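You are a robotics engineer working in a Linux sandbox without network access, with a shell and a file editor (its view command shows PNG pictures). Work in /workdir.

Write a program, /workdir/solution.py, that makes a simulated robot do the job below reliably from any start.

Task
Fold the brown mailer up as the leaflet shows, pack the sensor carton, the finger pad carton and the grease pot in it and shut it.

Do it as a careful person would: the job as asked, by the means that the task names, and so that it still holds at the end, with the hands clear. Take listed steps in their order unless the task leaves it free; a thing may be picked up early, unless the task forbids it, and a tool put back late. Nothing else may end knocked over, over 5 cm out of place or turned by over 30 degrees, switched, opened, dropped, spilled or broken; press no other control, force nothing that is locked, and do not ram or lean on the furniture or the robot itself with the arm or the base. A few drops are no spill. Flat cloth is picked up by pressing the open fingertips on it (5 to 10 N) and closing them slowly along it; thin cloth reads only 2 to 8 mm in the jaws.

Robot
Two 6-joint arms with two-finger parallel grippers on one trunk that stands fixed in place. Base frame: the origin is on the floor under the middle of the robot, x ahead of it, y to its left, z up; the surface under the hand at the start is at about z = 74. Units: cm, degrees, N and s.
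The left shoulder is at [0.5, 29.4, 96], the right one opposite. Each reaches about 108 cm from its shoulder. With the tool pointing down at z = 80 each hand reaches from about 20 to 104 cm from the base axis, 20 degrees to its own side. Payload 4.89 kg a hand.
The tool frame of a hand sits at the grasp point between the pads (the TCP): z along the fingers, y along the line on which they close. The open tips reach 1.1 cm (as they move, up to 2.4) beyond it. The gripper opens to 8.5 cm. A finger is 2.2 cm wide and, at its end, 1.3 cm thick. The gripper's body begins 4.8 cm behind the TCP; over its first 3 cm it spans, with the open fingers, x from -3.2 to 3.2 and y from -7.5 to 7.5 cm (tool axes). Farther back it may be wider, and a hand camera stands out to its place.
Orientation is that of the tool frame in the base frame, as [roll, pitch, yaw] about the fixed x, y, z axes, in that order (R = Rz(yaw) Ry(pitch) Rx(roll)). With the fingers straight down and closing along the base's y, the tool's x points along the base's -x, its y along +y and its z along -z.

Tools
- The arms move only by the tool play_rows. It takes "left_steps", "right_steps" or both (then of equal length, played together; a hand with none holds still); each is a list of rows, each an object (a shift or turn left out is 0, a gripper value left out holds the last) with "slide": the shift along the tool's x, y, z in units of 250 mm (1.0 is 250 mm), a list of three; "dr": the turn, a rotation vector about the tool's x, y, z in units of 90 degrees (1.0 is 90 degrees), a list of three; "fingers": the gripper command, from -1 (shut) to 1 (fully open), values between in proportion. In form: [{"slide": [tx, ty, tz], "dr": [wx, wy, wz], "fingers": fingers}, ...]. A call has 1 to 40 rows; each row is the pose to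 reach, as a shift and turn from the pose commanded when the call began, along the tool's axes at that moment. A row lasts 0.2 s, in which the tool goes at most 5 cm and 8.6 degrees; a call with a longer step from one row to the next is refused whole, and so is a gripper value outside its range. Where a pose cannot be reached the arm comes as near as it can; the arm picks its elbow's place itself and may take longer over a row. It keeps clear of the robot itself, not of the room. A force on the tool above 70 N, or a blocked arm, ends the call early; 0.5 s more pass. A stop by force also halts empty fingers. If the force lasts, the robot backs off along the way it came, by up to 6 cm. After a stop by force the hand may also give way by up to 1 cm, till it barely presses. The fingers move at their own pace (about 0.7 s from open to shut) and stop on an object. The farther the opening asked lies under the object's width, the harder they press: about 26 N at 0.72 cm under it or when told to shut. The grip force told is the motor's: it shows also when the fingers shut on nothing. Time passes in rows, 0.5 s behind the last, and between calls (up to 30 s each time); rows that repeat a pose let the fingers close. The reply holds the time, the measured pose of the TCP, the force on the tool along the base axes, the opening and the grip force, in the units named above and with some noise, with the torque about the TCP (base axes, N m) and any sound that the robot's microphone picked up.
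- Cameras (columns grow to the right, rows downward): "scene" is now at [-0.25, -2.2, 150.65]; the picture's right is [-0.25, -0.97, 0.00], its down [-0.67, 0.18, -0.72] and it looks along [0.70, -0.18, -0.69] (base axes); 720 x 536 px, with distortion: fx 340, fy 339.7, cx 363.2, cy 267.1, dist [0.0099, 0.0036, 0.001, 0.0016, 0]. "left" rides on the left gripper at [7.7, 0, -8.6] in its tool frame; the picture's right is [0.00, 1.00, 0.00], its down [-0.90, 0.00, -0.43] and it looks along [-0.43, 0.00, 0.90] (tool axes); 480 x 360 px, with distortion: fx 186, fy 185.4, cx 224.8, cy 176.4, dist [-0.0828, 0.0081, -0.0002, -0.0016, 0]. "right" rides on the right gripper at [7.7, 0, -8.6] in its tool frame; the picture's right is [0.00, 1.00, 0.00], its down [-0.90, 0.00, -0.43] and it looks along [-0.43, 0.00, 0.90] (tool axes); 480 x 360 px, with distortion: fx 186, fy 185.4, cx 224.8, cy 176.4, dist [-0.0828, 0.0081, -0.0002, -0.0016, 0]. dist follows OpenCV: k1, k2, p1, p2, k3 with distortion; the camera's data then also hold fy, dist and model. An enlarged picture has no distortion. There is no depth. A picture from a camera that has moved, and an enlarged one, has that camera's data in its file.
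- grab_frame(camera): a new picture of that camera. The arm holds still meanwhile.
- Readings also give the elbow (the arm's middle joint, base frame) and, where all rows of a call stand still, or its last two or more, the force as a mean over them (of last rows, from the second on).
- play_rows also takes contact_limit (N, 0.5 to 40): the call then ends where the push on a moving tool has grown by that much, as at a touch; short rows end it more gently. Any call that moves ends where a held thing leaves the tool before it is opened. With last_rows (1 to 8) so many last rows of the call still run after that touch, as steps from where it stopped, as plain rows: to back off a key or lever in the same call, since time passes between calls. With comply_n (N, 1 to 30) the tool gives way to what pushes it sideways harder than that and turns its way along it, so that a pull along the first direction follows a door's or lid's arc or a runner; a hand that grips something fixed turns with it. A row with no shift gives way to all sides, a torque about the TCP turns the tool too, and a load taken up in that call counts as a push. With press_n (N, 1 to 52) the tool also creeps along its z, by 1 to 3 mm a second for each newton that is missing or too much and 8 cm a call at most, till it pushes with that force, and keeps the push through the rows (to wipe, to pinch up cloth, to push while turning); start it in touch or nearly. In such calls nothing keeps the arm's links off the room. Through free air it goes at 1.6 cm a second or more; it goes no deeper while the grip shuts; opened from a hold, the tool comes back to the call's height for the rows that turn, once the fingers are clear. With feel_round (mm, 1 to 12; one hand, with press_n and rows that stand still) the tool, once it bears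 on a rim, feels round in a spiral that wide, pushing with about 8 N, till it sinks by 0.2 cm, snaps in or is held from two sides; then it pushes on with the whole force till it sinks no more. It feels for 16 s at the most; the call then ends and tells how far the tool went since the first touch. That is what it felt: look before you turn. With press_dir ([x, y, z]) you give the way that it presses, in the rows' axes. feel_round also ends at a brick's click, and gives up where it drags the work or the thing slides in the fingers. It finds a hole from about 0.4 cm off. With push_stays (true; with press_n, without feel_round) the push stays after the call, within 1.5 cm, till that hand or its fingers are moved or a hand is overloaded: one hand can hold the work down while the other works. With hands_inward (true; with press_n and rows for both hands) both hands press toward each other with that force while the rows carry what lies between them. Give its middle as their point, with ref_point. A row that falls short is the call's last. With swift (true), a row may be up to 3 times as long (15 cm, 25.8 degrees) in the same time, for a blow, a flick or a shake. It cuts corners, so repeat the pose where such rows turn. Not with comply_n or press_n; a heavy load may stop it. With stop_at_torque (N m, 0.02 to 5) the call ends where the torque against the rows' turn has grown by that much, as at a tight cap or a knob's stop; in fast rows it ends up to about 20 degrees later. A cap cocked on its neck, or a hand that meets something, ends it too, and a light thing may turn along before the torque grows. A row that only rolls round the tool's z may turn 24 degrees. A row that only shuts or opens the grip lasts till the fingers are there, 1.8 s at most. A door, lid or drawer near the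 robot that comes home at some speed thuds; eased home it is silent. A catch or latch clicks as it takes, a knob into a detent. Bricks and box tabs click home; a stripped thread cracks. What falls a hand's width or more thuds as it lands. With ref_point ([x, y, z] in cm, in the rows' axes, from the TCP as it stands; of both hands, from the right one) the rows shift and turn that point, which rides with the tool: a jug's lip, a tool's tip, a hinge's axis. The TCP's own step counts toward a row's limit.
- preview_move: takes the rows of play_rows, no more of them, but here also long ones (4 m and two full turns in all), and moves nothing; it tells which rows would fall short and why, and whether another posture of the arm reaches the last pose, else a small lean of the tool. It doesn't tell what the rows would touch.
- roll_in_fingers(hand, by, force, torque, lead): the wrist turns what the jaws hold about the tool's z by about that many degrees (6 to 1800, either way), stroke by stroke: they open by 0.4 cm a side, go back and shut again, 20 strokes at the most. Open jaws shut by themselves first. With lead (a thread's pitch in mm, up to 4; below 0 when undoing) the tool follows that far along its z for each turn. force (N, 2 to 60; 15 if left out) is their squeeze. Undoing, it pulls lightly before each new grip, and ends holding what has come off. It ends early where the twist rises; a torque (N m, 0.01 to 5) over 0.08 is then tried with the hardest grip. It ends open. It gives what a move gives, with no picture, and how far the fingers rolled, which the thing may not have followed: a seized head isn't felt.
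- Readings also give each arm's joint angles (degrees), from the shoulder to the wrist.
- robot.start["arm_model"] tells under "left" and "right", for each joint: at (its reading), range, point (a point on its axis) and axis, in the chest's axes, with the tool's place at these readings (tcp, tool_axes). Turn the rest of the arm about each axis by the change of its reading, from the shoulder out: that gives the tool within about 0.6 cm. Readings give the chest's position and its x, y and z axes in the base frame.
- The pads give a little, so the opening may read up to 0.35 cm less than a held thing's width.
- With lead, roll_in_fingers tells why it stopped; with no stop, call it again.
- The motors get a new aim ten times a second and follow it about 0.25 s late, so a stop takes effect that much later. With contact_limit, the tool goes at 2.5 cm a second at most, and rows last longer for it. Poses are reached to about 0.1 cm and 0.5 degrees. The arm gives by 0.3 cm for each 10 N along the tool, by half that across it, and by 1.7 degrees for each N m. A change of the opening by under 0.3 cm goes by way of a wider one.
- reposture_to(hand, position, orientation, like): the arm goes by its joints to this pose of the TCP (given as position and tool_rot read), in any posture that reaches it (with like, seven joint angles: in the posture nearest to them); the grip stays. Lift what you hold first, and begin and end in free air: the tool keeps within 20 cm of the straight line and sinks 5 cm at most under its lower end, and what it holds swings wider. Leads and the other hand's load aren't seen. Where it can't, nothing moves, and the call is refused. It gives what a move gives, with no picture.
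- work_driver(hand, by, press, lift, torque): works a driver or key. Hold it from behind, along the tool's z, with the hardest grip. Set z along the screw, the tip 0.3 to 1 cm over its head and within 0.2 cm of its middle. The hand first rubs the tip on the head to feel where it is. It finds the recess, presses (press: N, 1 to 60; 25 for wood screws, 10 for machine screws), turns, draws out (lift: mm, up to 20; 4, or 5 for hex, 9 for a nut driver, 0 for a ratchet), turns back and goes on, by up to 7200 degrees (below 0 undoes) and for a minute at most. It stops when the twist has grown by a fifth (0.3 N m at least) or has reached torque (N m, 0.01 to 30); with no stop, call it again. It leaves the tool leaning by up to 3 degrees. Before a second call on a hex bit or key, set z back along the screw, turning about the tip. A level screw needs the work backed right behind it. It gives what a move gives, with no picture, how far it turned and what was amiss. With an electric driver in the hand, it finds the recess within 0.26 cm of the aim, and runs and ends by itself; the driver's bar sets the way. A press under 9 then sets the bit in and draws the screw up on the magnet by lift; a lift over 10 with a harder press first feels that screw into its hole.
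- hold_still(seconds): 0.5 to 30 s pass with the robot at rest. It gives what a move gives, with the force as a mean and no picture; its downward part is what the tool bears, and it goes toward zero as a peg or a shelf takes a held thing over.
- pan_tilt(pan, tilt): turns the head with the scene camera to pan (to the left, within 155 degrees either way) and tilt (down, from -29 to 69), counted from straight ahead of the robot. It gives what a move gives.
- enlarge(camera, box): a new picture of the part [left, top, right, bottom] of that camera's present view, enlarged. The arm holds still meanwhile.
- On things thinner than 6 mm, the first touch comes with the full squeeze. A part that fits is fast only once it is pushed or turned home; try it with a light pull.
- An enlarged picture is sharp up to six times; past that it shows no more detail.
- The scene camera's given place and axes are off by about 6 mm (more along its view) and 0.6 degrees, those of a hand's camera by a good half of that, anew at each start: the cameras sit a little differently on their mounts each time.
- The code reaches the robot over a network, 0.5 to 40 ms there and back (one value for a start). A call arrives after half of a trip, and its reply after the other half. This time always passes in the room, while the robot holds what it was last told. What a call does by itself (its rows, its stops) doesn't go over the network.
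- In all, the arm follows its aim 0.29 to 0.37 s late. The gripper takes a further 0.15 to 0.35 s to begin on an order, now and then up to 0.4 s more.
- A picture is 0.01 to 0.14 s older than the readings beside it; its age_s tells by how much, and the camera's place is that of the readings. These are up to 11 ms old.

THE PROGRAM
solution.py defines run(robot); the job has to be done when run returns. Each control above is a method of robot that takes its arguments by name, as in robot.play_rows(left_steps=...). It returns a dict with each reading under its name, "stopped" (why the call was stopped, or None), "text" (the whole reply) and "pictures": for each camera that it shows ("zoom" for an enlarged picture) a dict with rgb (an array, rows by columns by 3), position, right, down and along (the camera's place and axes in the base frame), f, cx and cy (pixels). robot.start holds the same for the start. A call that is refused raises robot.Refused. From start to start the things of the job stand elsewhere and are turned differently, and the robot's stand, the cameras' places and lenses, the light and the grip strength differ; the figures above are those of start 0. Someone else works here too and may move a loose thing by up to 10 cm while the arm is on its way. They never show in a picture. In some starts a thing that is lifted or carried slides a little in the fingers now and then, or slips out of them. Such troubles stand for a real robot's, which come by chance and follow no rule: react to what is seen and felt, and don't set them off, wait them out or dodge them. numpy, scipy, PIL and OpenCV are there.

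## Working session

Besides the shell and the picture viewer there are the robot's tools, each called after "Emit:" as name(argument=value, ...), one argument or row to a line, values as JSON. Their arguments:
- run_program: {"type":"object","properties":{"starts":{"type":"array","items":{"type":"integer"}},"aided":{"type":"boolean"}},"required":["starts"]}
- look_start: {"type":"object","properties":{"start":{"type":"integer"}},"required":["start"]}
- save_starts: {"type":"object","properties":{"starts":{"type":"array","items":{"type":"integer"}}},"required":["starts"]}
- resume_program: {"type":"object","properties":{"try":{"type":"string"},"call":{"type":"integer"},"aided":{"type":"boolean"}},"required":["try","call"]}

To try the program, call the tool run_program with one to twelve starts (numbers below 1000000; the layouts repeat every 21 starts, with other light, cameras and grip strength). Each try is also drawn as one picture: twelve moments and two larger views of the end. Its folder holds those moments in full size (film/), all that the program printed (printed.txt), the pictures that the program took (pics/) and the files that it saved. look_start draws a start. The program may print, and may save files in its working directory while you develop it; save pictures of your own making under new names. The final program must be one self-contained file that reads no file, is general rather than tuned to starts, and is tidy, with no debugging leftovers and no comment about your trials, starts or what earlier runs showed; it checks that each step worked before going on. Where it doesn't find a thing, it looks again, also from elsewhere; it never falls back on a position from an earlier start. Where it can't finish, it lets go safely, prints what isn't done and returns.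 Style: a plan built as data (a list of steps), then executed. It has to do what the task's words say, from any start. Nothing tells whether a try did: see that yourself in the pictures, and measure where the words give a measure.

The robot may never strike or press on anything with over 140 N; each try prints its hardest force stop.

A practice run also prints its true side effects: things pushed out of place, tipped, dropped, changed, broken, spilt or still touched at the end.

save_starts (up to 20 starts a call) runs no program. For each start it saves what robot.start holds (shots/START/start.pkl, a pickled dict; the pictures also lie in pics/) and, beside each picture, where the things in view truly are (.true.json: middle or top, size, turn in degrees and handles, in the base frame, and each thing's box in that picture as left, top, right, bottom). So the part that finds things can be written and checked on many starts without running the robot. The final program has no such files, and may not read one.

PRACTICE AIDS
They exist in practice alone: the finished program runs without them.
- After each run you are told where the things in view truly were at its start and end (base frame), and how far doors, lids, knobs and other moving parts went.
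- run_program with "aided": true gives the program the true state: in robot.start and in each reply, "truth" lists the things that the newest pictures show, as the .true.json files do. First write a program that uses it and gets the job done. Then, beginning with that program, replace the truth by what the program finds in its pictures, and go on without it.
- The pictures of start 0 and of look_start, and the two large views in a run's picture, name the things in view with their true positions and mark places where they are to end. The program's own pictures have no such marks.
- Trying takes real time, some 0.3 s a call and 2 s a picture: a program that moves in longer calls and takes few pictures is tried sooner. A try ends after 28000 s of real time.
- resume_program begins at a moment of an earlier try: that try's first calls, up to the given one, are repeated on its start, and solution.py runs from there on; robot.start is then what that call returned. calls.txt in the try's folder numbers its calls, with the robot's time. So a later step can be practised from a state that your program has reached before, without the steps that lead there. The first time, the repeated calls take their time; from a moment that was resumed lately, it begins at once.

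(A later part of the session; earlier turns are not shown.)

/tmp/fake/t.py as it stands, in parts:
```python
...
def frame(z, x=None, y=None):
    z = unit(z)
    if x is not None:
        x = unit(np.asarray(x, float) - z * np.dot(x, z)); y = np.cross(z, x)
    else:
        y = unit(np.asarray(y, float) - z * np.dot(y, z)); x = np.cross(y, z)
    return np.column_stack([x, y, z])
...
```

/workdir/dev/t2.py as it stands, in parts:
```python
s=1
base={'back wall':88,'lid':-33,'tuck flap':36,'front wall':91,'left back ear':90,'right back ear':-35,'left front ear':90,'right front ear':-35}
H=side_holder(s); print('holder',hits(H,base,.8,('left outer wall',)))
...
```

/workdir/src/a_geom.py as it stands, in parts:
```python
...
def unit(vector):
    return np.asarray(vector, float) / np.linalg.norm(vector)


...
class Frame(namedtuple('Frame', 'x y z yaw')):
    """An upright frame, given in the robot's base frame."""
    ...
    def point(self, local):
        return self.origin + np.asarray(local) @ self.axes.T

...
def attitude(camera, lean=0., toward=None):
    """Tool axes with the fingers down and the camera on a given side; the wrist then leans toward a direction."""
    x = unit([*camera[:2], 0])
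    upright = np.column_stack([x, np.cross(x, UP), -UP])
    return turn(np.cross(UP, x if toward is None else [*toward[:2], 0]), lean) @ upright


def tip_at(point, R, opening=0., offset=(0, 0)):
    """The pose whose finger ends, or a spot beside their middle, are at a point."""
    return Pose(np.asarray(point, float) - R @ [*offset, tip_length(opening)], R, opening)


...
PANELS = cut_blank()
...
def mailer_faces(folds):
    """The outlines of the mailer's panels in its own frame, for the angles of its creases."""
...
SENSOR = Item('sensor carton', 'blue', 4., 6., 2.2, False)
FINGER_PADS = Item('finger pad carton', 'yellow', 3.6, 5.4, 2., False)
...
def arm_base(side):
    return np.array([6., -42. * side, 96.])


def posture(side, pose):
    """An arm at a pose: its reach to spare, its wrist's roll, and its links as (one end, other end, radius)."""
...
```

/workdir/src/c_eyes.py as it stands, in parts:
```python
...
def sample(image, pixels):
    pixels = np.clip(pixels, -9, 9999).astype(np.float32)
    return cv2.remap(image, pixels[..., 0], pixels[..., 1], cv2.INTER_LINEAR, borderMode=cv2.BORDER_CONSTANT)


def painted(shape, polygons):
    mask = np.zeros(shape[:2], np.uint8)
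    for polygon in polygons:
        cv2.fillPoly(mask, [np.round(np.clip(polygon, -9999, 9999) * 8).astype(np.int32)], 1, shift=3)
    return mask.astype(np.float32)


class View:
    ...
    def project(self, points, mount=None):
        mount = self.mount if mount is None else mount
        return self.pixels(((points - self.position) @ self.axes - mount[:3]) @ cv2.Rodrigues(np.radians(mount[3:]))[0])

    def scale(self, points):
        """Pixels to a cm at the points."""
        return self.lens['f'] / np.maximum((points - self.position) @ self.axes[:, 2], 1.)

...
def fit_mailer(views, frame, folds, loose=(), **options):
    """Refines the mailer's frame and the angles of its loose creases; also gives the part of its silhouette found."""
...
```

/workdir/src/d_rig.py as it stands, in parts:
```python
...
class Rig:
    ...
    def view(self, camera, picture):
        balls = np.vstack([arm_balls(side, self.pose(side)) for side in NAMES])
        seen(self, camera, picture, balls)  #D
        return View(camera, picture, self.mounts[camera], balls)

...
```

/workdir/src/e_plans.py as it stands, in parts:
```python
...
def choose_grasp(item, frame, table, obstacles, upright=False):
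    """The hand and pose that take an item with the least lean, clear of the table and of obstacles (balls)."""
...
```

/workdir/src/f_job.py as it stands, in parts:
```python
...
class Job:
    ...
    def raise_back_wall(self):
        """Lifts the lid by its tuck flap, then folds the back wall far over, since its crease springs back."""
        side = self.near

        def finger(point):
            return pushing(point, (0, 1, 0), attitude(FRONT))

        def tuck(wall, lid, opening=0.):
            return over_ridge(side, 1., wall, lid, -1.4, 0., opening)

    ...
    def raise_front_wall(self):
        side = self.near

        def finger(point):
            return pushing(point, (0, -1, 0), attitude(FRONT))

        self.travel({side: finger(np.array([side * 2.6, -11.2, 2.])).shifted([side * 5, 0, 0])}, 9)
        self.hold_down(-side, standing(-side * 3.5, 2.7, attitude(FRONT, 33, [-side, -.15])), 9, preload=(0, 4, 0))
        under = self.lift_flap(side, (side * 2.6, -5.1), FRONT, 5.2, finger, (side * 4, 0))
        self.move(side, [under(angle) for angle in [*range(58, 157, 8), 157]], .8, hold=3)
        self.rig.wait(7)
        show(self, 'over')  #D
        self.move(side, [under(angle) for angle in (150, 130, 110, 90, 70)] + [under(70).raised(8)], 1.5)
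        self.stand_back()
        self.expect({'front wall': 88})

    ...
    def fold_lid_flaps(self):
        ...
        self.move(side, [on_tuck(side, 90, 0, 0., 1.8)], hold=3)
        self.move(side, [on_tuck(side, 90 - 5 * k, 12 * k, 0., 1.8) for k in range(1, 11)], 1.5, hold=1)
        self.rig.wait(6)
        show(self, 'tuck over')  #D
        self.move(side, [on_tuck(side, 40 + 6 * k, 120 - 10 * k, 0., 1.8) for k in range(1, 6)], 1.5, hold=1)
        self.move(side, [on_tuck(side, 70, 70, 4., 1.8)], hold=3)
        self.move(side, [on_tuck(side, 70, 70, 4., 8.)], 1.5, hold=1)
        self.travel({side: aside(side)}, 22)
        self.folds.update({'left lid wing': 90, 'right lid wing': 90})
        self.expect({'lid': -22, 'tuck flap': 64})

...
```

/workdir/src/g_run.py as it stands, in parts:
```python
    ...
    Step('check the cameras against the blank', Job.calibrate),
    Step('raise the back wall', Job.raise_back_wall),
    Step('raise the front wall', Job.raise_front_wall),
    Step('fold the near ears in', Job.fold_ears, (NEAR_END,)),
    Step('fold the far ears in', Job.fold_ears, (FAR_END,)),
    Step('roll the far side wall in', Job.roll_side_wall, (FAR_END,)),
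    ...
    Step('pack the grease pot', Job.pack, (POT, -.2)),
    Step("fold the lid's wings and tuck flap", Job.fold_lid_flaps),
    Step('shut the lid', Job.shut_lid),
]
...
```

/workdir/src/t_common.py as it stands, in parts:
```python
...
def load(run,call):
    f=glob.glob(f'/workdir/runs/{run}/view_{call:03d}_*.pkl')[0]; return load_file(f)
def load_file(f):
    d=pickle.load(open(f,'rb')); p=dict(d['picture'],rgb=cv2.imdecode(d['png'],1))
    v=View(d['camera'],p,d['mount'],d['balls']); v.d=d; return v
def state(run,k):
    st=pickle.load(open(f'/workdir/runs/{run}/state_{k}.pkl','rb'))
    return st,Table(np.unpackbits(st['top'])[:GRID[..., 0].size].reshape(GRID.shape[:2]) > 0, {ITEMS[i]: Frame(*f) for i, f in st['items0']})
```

```bash
cd /workdir && cat > src/t7.py <<'EOF'
import collections
def hanging_on(name):
    names=[name]
    for other,panel in PANELS.items():
        if panel.parent in names: names.append(other)
    return [list(PANELS).index(n) for n in names]
def visible(view, faces, points):
    eye=view.position; rays=points-eye; pix=view.project(points); ok=np.ones(len(points),bool)
    for face in faces:
        c=face.mean(0); n=np.linalg.svd(face-c,full_matrices=False)[2][2]
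        t=((c-eye)@n)/(rays@n+1e-9)
        inside=sample(painted(view.tone.shape,[view.project(face)]),pix[None])[0]>.5
        ok&=~(inside&((1-t)*np.linalg.norm(rays,axis=1)>.4))
    return ok
def scan(view,frame,folds,name,angles,G):
    out=[]
    for a in angles:
        faces=[frame.point(f) for f in mailer_faces({**folds,name:a})]
        moved=np.vstack(mailer_faces({**folds,name:a+10}))
        pts=np.vstack(faces); sel=np.linalg.norm(frame.point(moved)-pts,axis=1)>.15
        t=np.vstack([view.project(np.roll(f,-1,0))-view.project(np.roll(f,1,0)) for f in faces])[sel]; pts=pts[sel]
        L=np.linalg.norm(t,axis=1)+1e-6; n=t[:,::-1]*(1,-1)/L[:,None]
        pr=view.project(pts)[:,None]+n[:,None]*(view.scale(pts)[:,None]*np.linspace(-.25,.25,5))[...,None]
        s=np.max([abs(sample(gx,pr)*n[:,:1]+sample(gy,pr)*n[:,1:]).max(1)*w for gx,gy,w in G],0)*view.scale(pts)
        w=L/view.scale(pts)*(sample(view.clear,pr).min(1)>.5)*visible(view,faces,pts)
        out.append((w*(np.tanh(s/.3)-.4)).sum()/np.sqrt(w.sum()+4))
    return np.array(out)
def grads(v):
    return [(cv2.Sobel(i,cv2.CV_32F,1,0)/8,cv2.Sobel(i,cv2.CV_32F,0,1)/8,w) for i,w in ((cv2.GaussianBlur(v.logs[...,1],(0,0),1.),1),)]
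CH={'raise the back wall':['back wall','front wall'],'raise the front wall':['front wall','left front ear','right front ear','left back ear','right back ear'],
 'fold the far ears in':['left front ear','right front ear','left back ear','right back ear'],
 "fold the lid's wings and tuck flap":['left lid wing','right lid wing','lid','tuck flap'],'shut the lid':['lid']}
A=np.arange(-50,131,5); res=collections.defaultdict(list)
for run in sorted(glob.glob('/workdir/runs/042*'))+['/workdir/runs/036_start10']:
    for f in sorted(glob.glob(run+'/view_*_scene.pkl')):
        d=pickle.load(open(f,'rb'))
        if d['step'] not in CH: continue
        v=load_file(f); T={k:t['now'] for k,t in d['truth'].items() if 'now' in t}
        F=fit_mailer([v],Frame(*d['frame']),T)[0]; G=grads(v)
        for n in CH[d['step']]:
            s=scan(v,F,T,n,A,G); far=abs(A-T[n])>25
            res[n+(' up' if T[n]>45 else ' flat')].append(f"{T[n]:.0f}>{A[s.argmax()]}({s[abs(A-T[n])<9].max():.1f}/{s[far].max():.1f})")
for k,v in sorted(res.items()): print(k,' '.join(v))
EOF
time ./ot t7.py
```

```text
back wall up 91>95(7.4/4.6) 91>95(7.4/4.2) 91>90(6.4/5.0) 91>90(7.7/4.7) 90>90(8.4/4.7) 92>90(6.5/4.8) 90>90(7.3/4.9) 91>90(7.6/4.6) 91>95(7.4/4.1)
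front wall flat 0>-10(4.0/2.0) 1>-5(3.9/1.9) 0>-5(4.0/3.8) 0>-10(4.0/2.0) 1>-10(4.1/2.2) 0>-5(3.9/3.4) 0>-10(4.1/2.0) 0>-10(4.0/2.1) 0>-10(4.0/2.9)
front wall up 93>95(5.4/4.0) 92>95(5.3/4.2) 94>95(5.4/4.3) 94>95(5.6/4.4) 94>95(5.4/3.7) 94>95(5.4/4.3) 94>100(5.5/4.0) 94>95(5.4/4.2)
left back ear flat -42>-40(2.0/0.8) -41>-40(1.9/0.6) -42>-45(2.0/0.8) -37>-40(2.0/0.9) -43>-40(1.8/0.7) -42>-40(2.2/0.8) -42>-45(1.7/0.7) -43>-45(1.9/0.8)
left back ear up 94>90(2.2/0.9) 94>95(2.1/0.5) 90>85(2.2/0.6) 92>90(2.2/1.1) 98>95(2.2/0.7) 88>90(2.2/0.8) 94>95(2.2/1.0) 91>90(2.2/0.4)
left front ear flat -31>-25(2.3/1.2) -28>-30(2.2/0.6) -34>-30(2.1/0.7) -34>-30(2.3/0.8) -34>-35(2.0/0.5) -35>-30(2.2/1.1) -36>-40(2.2/0.3) -35>-30(2.2/0.9)
left front ear up 95>95(1.6/0.5) 96>95(1.5/0.6) 98>100(1.6/0.6) 98>100(1.6/0.7) 96>100(1.8/0.8) 98>85(1.6/0.6) 97>100(1.6/0.8) 98>100(1.6/0.6)
left lid wing flat 0>10(2.8/2.8) 0>5(2.8/2.7)
left lid wing up 85>100(1.2/0.7)
lid flat -39>-35(5.6/5.3) -38>95(5.4/5.9) -21>-20(7.6/6.7) -1>105(-3.1/0.2) -1>105(-3.9/-0.9)
right back ear flat -42>-45(1.9/0.9) -41>-40(1.8/0.9) -42>-40(1.8/1.0) -37>-35(2.0/1.2) -43>-45(1.5/1.2) -42>-40(1.8/1.0) -42>-40(1.6/1.1) -43>-40(1.7/1.0)
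right back ear up 95>100(2.1/0.6) 94>95(2.1/0.6) 92>95(2.1/0.8) 91>85(2.2/0.8) 90>90(2.2/1.4) 92>90(2.1/0.7) 93>95(2.2/0.9) 95>95(2.2/0.6)
right front ear flat -31>-25(2.4/0.3) -28>-25(2.5/0.5) -34>-30(2.5/0.5) -34>-30(2.5/0.5) -34>-30(2.4/1.2) -35>-30(2.5/0.5) -36>-30(2.4/1.0) -35>-30(2.5/0.5)
right front ear up 97>100(1.7/0.9) 95>100(1.5/0.9) 95>100(1.6/1.0) 98>100(1.6/1.1) 94>85(1.7/0.7) 101>100(1.6/0.9) 92>85(1.9/1.1) 95>100(1.6/0.9)
right lid wing flat 0>0(2.8/2.4) 0>5(2.8/2.8)
right lid wing up 86>85(2.2/0.8)
tuck flap flat 32>-10(3.8/3.8) 20>-5(3.5/3.6)
tuck flap up 65>80(3.2/1.3)
real	1m22.065s
user	1m10.688s
sys	0m4.579s
```

```bash
cd /workdir && tail -22 runs/032_start10/log.txt | cut -c1-150; echo; ./sec 042_start13 12 99 120; echo; ./sec 042_start0 9 99 120
```

```text
#1 544s start l:[-9.71 -3.61 5.10] F[-0.8 -0.2 28.9] r:[3.01 2.20 19.52] F[0.4 -0.1 -0.2]  BW=92 FW=86 LBE=90 LIW=83 LLW=91 LOW=90 LWT=96 L=-21 RLW=87
#2 547s behind l:[-9.72 -3.61 5.10] F[-2.1 0.0 28.6] r:[0.95 6.29 13.93] F[-0.4 0.4 0.5]  BW=92 FW=86 LBE=90 LIW=83 LLW=91 LOW=90 LWT=96 L=-21 RLW=87 
#3 549s 110 l:[-9.70 -3.60 5.10] F[-1.3 0.3 28.6] r:[0.87 -1.11 12.30] F[-0.2 1.1 0.4]  BW=92 FW=86 LBE=90 LIW=83 LLW=91 LOW=90 LWT=96 L=14 RLW=87 RWT
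#4 551s 143 l:[-9.70 -3.60 5.10] F[-1.6 -0.2 29.0] r:[0.92 -4.07 11.02] F[1.1 0.6 0.6]  BW=92? FW=86 LBE=90 LIW=83 LLW=91 LOW=90 LWT=96 L=48 RFE=89 RL
#5 553s narrow l:[-9.70 -3.60 5.10] F[-0.8 -1.3 29.2] r:[0.98 -2.60 10.48] F[0.1 0.2 1.0]  BW=92 FW=86 LBE=90 LIW=83 LLW=91 LOW=90 LWT=96 L=48 RFE=89?
#6 555s vee (143, 64, 3.0, 3.2) 5.37 l:[-9.69 -3.61 5.10] F[-0.9 0.5 28.8] r:[1.04 -2.87 9.78] F[-0.3 0.1 0.9]  BW=92 FW=86 LBE=90 LIW=83 LLW=91 LOW=9
#7 556s vee (143, 80, 3.0, 2.9) 4.68 l:[-9.70 -3.60 5.10] F[-0.5 0.1 28.7] r:[1.03 -2.53 9.62] F[0.7 -0.2 -0.2]  BW=92 FW=86 LBE=90 LIW=83 LLW=91 LOW=
#8 558s vee (143, 98, 3.0, 2.6) 3.8 l:[-9.70 -3.60 5.10] F[0.2 0.4 28.6] r:[1.03 -2.13 9.37] F[1.5 -1.1 0.7]  BW=92 FW=86 LBE=90 LIW=83 LLW=91 LOW=90 
#9 559s vee (144, 116, 3.0, 2.3) 2.81 l:[-9.71 -3.61 5.10] F[-0.2 -0.4 28.2] r:[1.00 -1.76 9.21] F[2.1 -0.2 1.4]  BW=92 FW=86 LBE=90 LIW=83 LLW=91 LOW
#10 561s vee (152, 116, 3.0, 2.2) 2.81 l:[-9.69 -3.60 5.10] F[-0.2 0.4 29.3] r:[1.00 -2.20 8.30] F[0.1 -0.9 1.9]  BW=92? FW=86 LBE=90 LIW=83 LLW=91 LO
#11 562s vee (160, 114, 3.0, 1.9) 3.0 l:[-9.70 -3.60 5.10] F[-0.8 -0.3 28.3] r:[0.93 -2.55 7.36] F[-0.4 0.7 1.7]  BW=92? FW=86 LBE=90 LIW=83 LLW=91 LO
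#12 564s tuck let go l:[-9.69 -3.61 5.10] F[-0.6 -0.5 28.6] r:[1.00 -3.45 6.63] F[-0.4 1.5 1.3]  BW=92? FW=86 LBE=90 LIW=83 LLW=91 LOW=90 LWT=96 L=69 
#13 566s down 168 l:[-9.69 -3.61 5.10] F[-0.6 0.1 28.8] r:[0.94 -4.20 6.80] F[0.6 0.7 1.4]  BW=92? FW=86 LBE=90 LIW=83 LLW=91 LOW=90 LWT=96 L=75 RFE=8
#14 567s down 175 l:[-9.69 -3.61 5.10] F[-0.3 0.0 28.3] r:[0.98 -4.37 6.50] F[0.0 -0.5 0.7]  BW=92? FW=86 LBE=90 LIW=83 LLW=91 LOW=90 LWT=96 L=82 RFE=
#15 569s down 180 l:[-9.69 -3.61 5.10] F[-0.9 0.9 29.4] r:[0.96 -4.37 5.82] F[0.0 0.2 0.8]  BW=92? FW=86 LBE=90 LIW=83 LLW=91 LOW=90 LWT=96 L=89 RFE=8
#16 577s dwelt l:[-9.69 -3.61 5.10] F[0.0 -0.2 28.0] r:[0.98 -4.38 5.82] F[-0.6 0.6 0.7]  BW=92? FW=86 LBE=90 LIW=83 LLW=91 LOW=90 LWT=96 L=89 RFE=89 
#19 580s let go l:[-9.72 -3.61 5.09] F[-0.6 -0.9 29.4] r:[0.93 -4.33 9.45] F[-0.1 -0.5 -0.6]  BW=92? FW=86 LBE=90 LFE=90 LIW=83 LLW=91 LOW=90 LWT=96 L
#23 598s end l:[-16.89 -7.97 13.96] F[0.6 -0.7 0.6] r:[16.99 -8.13 14.15] F[0.0 0.0 -0.3]  BW=92? FW=86? LBE=90 LFE=90 LIW=83 LLW=91 LOW=90 LWT=96 L=8
#24 628s end l:[-16.89 -7.97 13.96] F[-0.3 1.1 -0.4] r:[16.99 -8.12 14.15] F[-0.5 0.1 0.1]  BW=92? FW=86? LBE=90 LFE=90 LIW=83 LLW=91 LOW=90 LWT=96 L=

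308 found 0.70 lid:-46 tuck flap:22 e[-0.20 0.26 -0.2]|311 held lF[0 -2 23] LIW=60 LWT=61| probe 0.40 [-0.49 0.33 0.65]|315 pinched ro0.22 lo0.00 LBE=94 LFE=95|319 on lid ro0.19 lo0.00 LBE=97 LFE=98 L=1 TF=1|324 wing over lF[-2 1 -1] LBE=90 LIW=57 LLW=145 LOW=50| F [-1.6 1. -0.6]| F [ 0.3 -0. -0.7]|329 handed ro0.00 lo0.19 LLW=86 LWT=58|333 wing over RLW=145 e[-0.23 -0.03 0.2]| F [ 0.3 -0.5 -0.7]| F [ 0.5 -0.3 -0.7]|338 handed ro0.21 lo0.01 RLW=86 e[-0.21 0.16 0.2]|341 held lF[0 -1 20] LBE=86 LIW=46 LOW=47 LWT=72| probe 0.58 [-1.37 -0.6 -4.48]|347 tuck over rF[3 3 4] lF[-4 -1 21] ro0.19 lo0.01 BW=90 LBE=92 L=-51 TF=122|352 found 0.94 lid:-23 tuck flap:62 rF[-1 0 -0] LBE=99 L=-21 TF=65 e[-0.13 0.18 -0.3]|#355 JUMP sensor carton [60.2, -26.3, 75.3] [55.1, -25.6, 75.3] [60. -9. 81.] [ 57. -21. 87.]|#355 JUMP finger pad carton [62.9, -15.1, 75.2] [61.1, -15.7, 75.2] [60. -9. 81.] [ 57. -21. 87.]|#355 JUMP grease pot [61.6, -20.4, 75.4] [58.2, -20.4, 75.4] [60. -9. 81.] [ 57. -21. 87.]|355 143 rF[8 8 16] lF[-6 -4 22] LBE=105 LFE=104 LIW=57 LLW=81 LWT=63 L=22 e[0.45 -2.95 -16.6] s(6.1 0.2 1.3 -1)|357 vee 143 64 rF[10 4 14] LBE=114 LFE=107 LIW=48 LOW=45 LWT=72 L=17 TF=102 f(-5.0 0.6 1.2 -2)|358 vee 143 80 rF[8 7 13] TF=115|359 vee 143 98 rF[5 8 10] L=22 TF=140|360 vee 144 116 rF[5 4 12] LLW=74 TF=151|361 vee 152 116 rF[5 10 22] lF[-9 -5 22] LBE=119 LLW=66 L=27 TF=149 f(-4.7 0.8 1.2 -5)|362 vee 160 114 rF[2 6 25] LBE=124 LFE=111 LIW=45 LLW=49 LOW=42 LWT=77 L=36 TF=151|364 down 168 rF[6 14 30] LBE=132 LFE=116 LIW=39 LLW=46 LWT=82 L=39 TF=136 e[0.56 -3.35 -18.5] f(-3.9 1.0 1.2 -14)|365 down 175 rF[3 19 27] lF[-12 -7 20] LBE=135 TF=133|366 down 180 rF[4 14 18] LFE=119 LLW=41 L=44 TF=129 e[0.69 -3.61 -19.7] g(0.1 0.3 1.4 67)|#369 stop: row 7 (right hand): the held thing left the tool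; the commanded |#371 JUMP brown mailer [55.0, -19.2, 74.1] [51.0, -34.4, 75.0] [57. -0. 90.] [ 49. -37. 91.]|#371 JUMP sensor carton [51.6, -24.2, 75.3] [45.1, -32.0, 75.9] [57. -0. 90.] [ 49. -37. 91.]|#371 JUMP finger pad carton [58.1, -17.2, 75.2] [54.2, -34.7, 76.2] [57. -0. 90.] [ 49. -37. 91.]|#371 JUMP grease pot [54.9, -19.5, 75.4] [50.8, -32.0, 76.0] [57. -0. 90.] [ 49. -37. 91.]|TROUBLE the mailer does not look as it should ['shut_lid:1524', 'expect:1056', 'find_mailer:1049']|373 failed rF[-0 -0 -0] lF[-1 0 0] LBE=92 LIW=58 LLW=61 L=-1 TF=172 e[15.70 -6.66 -88.7] s(6.2 -1.1 1.9 -1) f(-3.2 -0.2 |377 end L=8 TF=101 e[15.86 -6.86 -90.7] s(6.3 -1.0 1.3 -1) f(-3.3 -0.2 1.2 -20) g(0.7 -2.1 1.4 65)|

#242 sight s scene 0.00 None |#243 sight s scene 0.00 None |#246 sight s left 0.95 (96.5 7.4 81.0) e[-0.22 0.24 1]|#247 sight s scene 0.93 (96.7 7.5 80.3) e[-0.03 0.28 0]|#250 sight s left 0.97 (96.5 7.3 81.0) e[-0.20 0.14 1]|#251 JUMP sensor carton [96.7, 7.2, 75.1] [88.8, 3.4, 75.1] [95. 8. 80.] [ 47. -50. 104.]|253 gripped 0.00 TF=22|#256 sight s left 0.96 (88.8 3.5 76.6) e[-0.04 0.11 1]|#259 sight s left 0.97 (88.7 3.5 76.6) e[-0.06 0.11 1]|262 gripped 4.00|264 set down 4.00 0.00 lF[-0 0 3]|#267 sight s scene 0.94 (84.5 4.8 77.1) e[-0.06 0.28 0]|#270 sight s left 0.94 (84.5 4.6 77.1) e[-0.06 0.13 0]|273 gripped 3.99 lF[-1 0 -1]|#274 JUMP sensor carton [84.6, 4.6, 75.1] [79.7, 0.3, 75.1] [69. -9. 83.] [ 47. -50. 104.]|#274 stop: row 10 (left hand): the held thing left the tool; the commanded |SLIP sensor carton|#278 sight s left 0.00 None |#279 sight s scene 0.00 None |#280 sight s scene 0.95 (79.5 0.5 78.0) e[-0.20 0.19 1]|280 packed [-29.6 12.6 0. ]|#281 sight s scene 0.94 (79.6 0.5 77.3) e[-0.12 0.16 0]|#284 sight s left 0.97 (79.6 0.3 77.1) e[-0.11 0.04 0]|287 gripped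 4.00 lF[0 0 3]|289 set down 4.00 0.00 lF[-0 -0 0] s(2.4 0.3 1.4 1)|#293 sight s left 0.93 (60.1 -28.3 76.5) e[-0.02 -0.00 -0]|293 packed [2.9 0.3 0. ] e[0.62 0.14 -0.5]|#297 JUMP sensor carton [60.1, -28.3, 75.3] [59.4, -30.8, 75.3] [ 61. -26. 77.] [ 47. -50. 104.]|297 spread s(4.9 0.2 1.3 -0)|#300 sight s left 0.95 (59.4 -30.7 76.1) e[0.00 0.05 0]|302 found 0.78 e[0.24 0.13 -0.8]|#303 sight f scene 0.00 None |#304 sight f scene 0.00 None |#307 sight f right 0.83 (100.6 -6.7 127.5) e[-0.07 0.04 -3]|#308 sight f scene 0.93 (100.8 -6.4 130.8) e[0.07 0.29 -0]|#311 sight f right 0.87 (100.6 -6.7 131.4) e[-0.09 0.04 0]|314 gripped 3.59|#315 JUMP brown mailer [60.4, -26.0, 74.1] [56.8, -25.4, 74.1] [ 47. 50. 104.] [ 87. -14. 80.]|#315 JUMP sensor carton [59.4, -30.8, 75.3] [55.1, -29.9, 75.3] [ 47. 50. 104.] [ 87. -14. 80.]|#316 JUMP brown mailer [56.8, -25.4, 74.1] [54.8, -24.1, 74.1] [ 47. 50. 104.] [ 87. -14. 77.]|#316 JUMP sensor carton [55.1, -29.9, 75.3] [52.9, -28.6, 75.3] [ 47. 50. 104.] [ 87. -14. 77.]|316 set down 3.59 0.50 L=-57 TF=34 e[-0.32 -5.71 -11.9]|#319 sight f scene 0.91 (88.0 -12.6 131.3) e[-0.01 0.22 0]|#322 sight f right 0.87 (87.9 -12.7 131.8) e[-0.07 0.08 1]|325 gripped 3.64 rF[-0 1 3] L=-44|#326 JUMP sensor carton [52.9, -28.6, 75.3] [57.5, -30.4, 76.7] [ 47. 50. 104.] [ 61. -23. 80.]|327 set down 3.64 2.61 rF[0 1 -0] e[-0.13 -3.12 -10.7] s(4.9 2.3 2.7 -0) f(-3.1 3.2 3.6 11)|#328 JUMP finger pad carton [61.5, -23.4, 77.6] [61.2, -23.0, 75.2] [ 47. 50. 104.] [ 62. -23. 79.]|#331 sight f right 0.87 (61.5 -22.8 68.7) e[0.30 0.15 -0]|331 packed [-3.1 0.5 0. ] L=-39 e[-0.59 -2.47 -13.7] s(4.9 2.1 1.3 -0) f(-2.8 2.1 1.2 6)|#335 JUMP finger pad carton [61.2, -23.0, 75.2] [61.6, -20.5, 75.2] [ 47. 50. 104.] [ 61. -26. 77.]|335 spread s(6.1 2.0 1.3 -0) f(-5.2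 1.3 1.2 14)|#338 sight f right 0.92 (61.8 -20.3 78.0) e[0.21 0.16 1]|340 found 0.74 e[0.13 0.17 -0.3]|#341 sight g scene 0.93 (81.6 -55.3 6.5) e[0.11 0.10 0]|#344 sight g right 0.96 (81.5 -55.4 -0.9) e[-0.04 -0.01 0]|347 gripped 3.92|349 set down 3.92 1.17 g(-0.1 0.4 2.6 -79)|#353 sight g right 0.95 (58.6 -24.5 -2.4) e[0.08 0.16 0]|353 packed [-0.1 0.6 0. ] g(-0.1 0.4 1.4 -78)|355 found 0.72 e[0.13 0.17 -0.2]|356 found 0.86 lid:-47 tuck flap:16 e[0.14 0.16 -0.0]|359 held lF[-0 -1 23]| probe 0.98 [0.07 0.54 2.65]|363 pinched ro0.24 lo0.00 BW=87 TF=15|#366 stop: row 1 (right hand): the held thing left the tool; the commanded |TROUBLE stopped in row 1 (right hand): the held thing left the tool; the commanded pose is now the measured one ['fold_l|366 failed L=-2|369 end lF[1 -0 0] L=-13 TF=26|
```

```bash
cd /workdir && cat > src/t8.py <<'EOF'
for run in sorted(glob.glob('/workdir/runs/042*'))+['/workdir/runs/036_start10']:
    r=run.split('/')[-1]; st,tb=state(r,1); G=Frame(*st['goal']); n=st['near']
    rad=lambda u,v:np.linalg.norm(G.point([u,v,0])[:2]-arm_base(n)[:2])
    print(r,np.round(G,0),'front %.0f side %.0f'%(rad(n*2.6,-11.4),rad(n*20.5,-2.5)))
st,tb=state('042_start15',9)
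for it in (SENSOR,FINGER_PADS):
  for x,y in ((114,17),(111,17),(108,17)):
    print(it.name,x,[ (lambda g:g and round(math.degrees(math.acos(-g[1].R[2,2]))))(choose_grasp(it,Frame(x,y,74.,yaw),tb,np.zeros((1,4)))) for yaw in range(0,180,20)])
for lean in (40,50,60,65,70):
    d=unit([108,-25,0]); print(lean,[round(posture(-1,tip_at(np.array([6,42,75.3])+d*r,attitude(-d,lean),4.)).spare,1) for r in (104,108,112,116)],[round(posture(-1,tip_at(np.array([6,42,75.3])+d*r,attitude(d,lean,-d),4.)).spare,1) for r in (104,108,112,116)])
EOF
./ot t8.py; grep -E "sight|JUMP|TROUBLE" runs/042_start15/log.txt | tail -8
```

```text
042_start0 [  60.  -25.   74. -105.] front 46 side 46
042_start1 [  64.  -26.   74. -110.] front 50 side 49
042_start11 [ 46.  29.  74. -70.] front 32 side 31
042_start13 [  61.  -20.   74. -105.] front 49 side 47
042_start15 [  60.  -22.   74. -105.] front 47 side 46
042_start2 [ 53.  26.  74. -75.] front 39 side 39
042_start7 [  59.  -23.   74. -105.] front 46 side 45
042_start8 [  63.  -11.   74. -105.] front 55 side 51
036_start10 [  58.  -23.   74. -105.] front 45 side 44
sensor carton 114 [None, None, None, None, None, None, None, None, None]
sensor carton 111 [None, None, None, 60, 60, None, None, None, None]
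sensor carton 108 [40, 40, 50, 40, 40, 50, 50, 40, 40]
finger pad carton 114 [None, None, None, None, None, None, None, None, None]
finger pad carton 111 [None, None, None, 60, 60, None, None, None, None]
finger pad carton 108 [40, 40, 50, 40, 40, 50, 50, 40, 40]
40 [3.1, -0.9, -4.9, -8.9] [3.1, -0.9, -4.9, -8.9]
50 [4.7, 0.7, -3.3, -7.3] [4.7, 0.7, -3.3, -7.3]
60 [5.1, 1.1, -2.9, -6.9] [5.1, 1.1, -2.9, -6.9]
65 [4.8, 0.9, -3.1, -7.0] [4.8, 0.9, -3.1, -7.0]
70 [4.3, 0.3, -3.6, -7.5] [4.3, 0.3, -3.6, -7.5]
#279 sight f scene 0.00 None 
#280 sight f scene 0.00 None 
#283 sight f left 0.92 (106.3 17.7 11.7) e[-0.58 0.03 -1]
#284 sight f scene 0.94 (106.5 17.8 12.7) e[-0.40 0.14 -0]
#287 sight f left 0.89 (106.3 17.4 14.3) e[-0.58 -0.31 1]
#288 JUMP finger pad carton [106.9, 17.7, 75.0] [114.1, 16.7, 75.0] [103.  17.  79.] [ 47. -50. 104.]
#293 sight f left 0.73 (113.3 16.5 18.3) e[-0.82 -0.17 -2]
TROUBLE the finger pad carton is out of reach ['pack:1408', 'park:1172']
```

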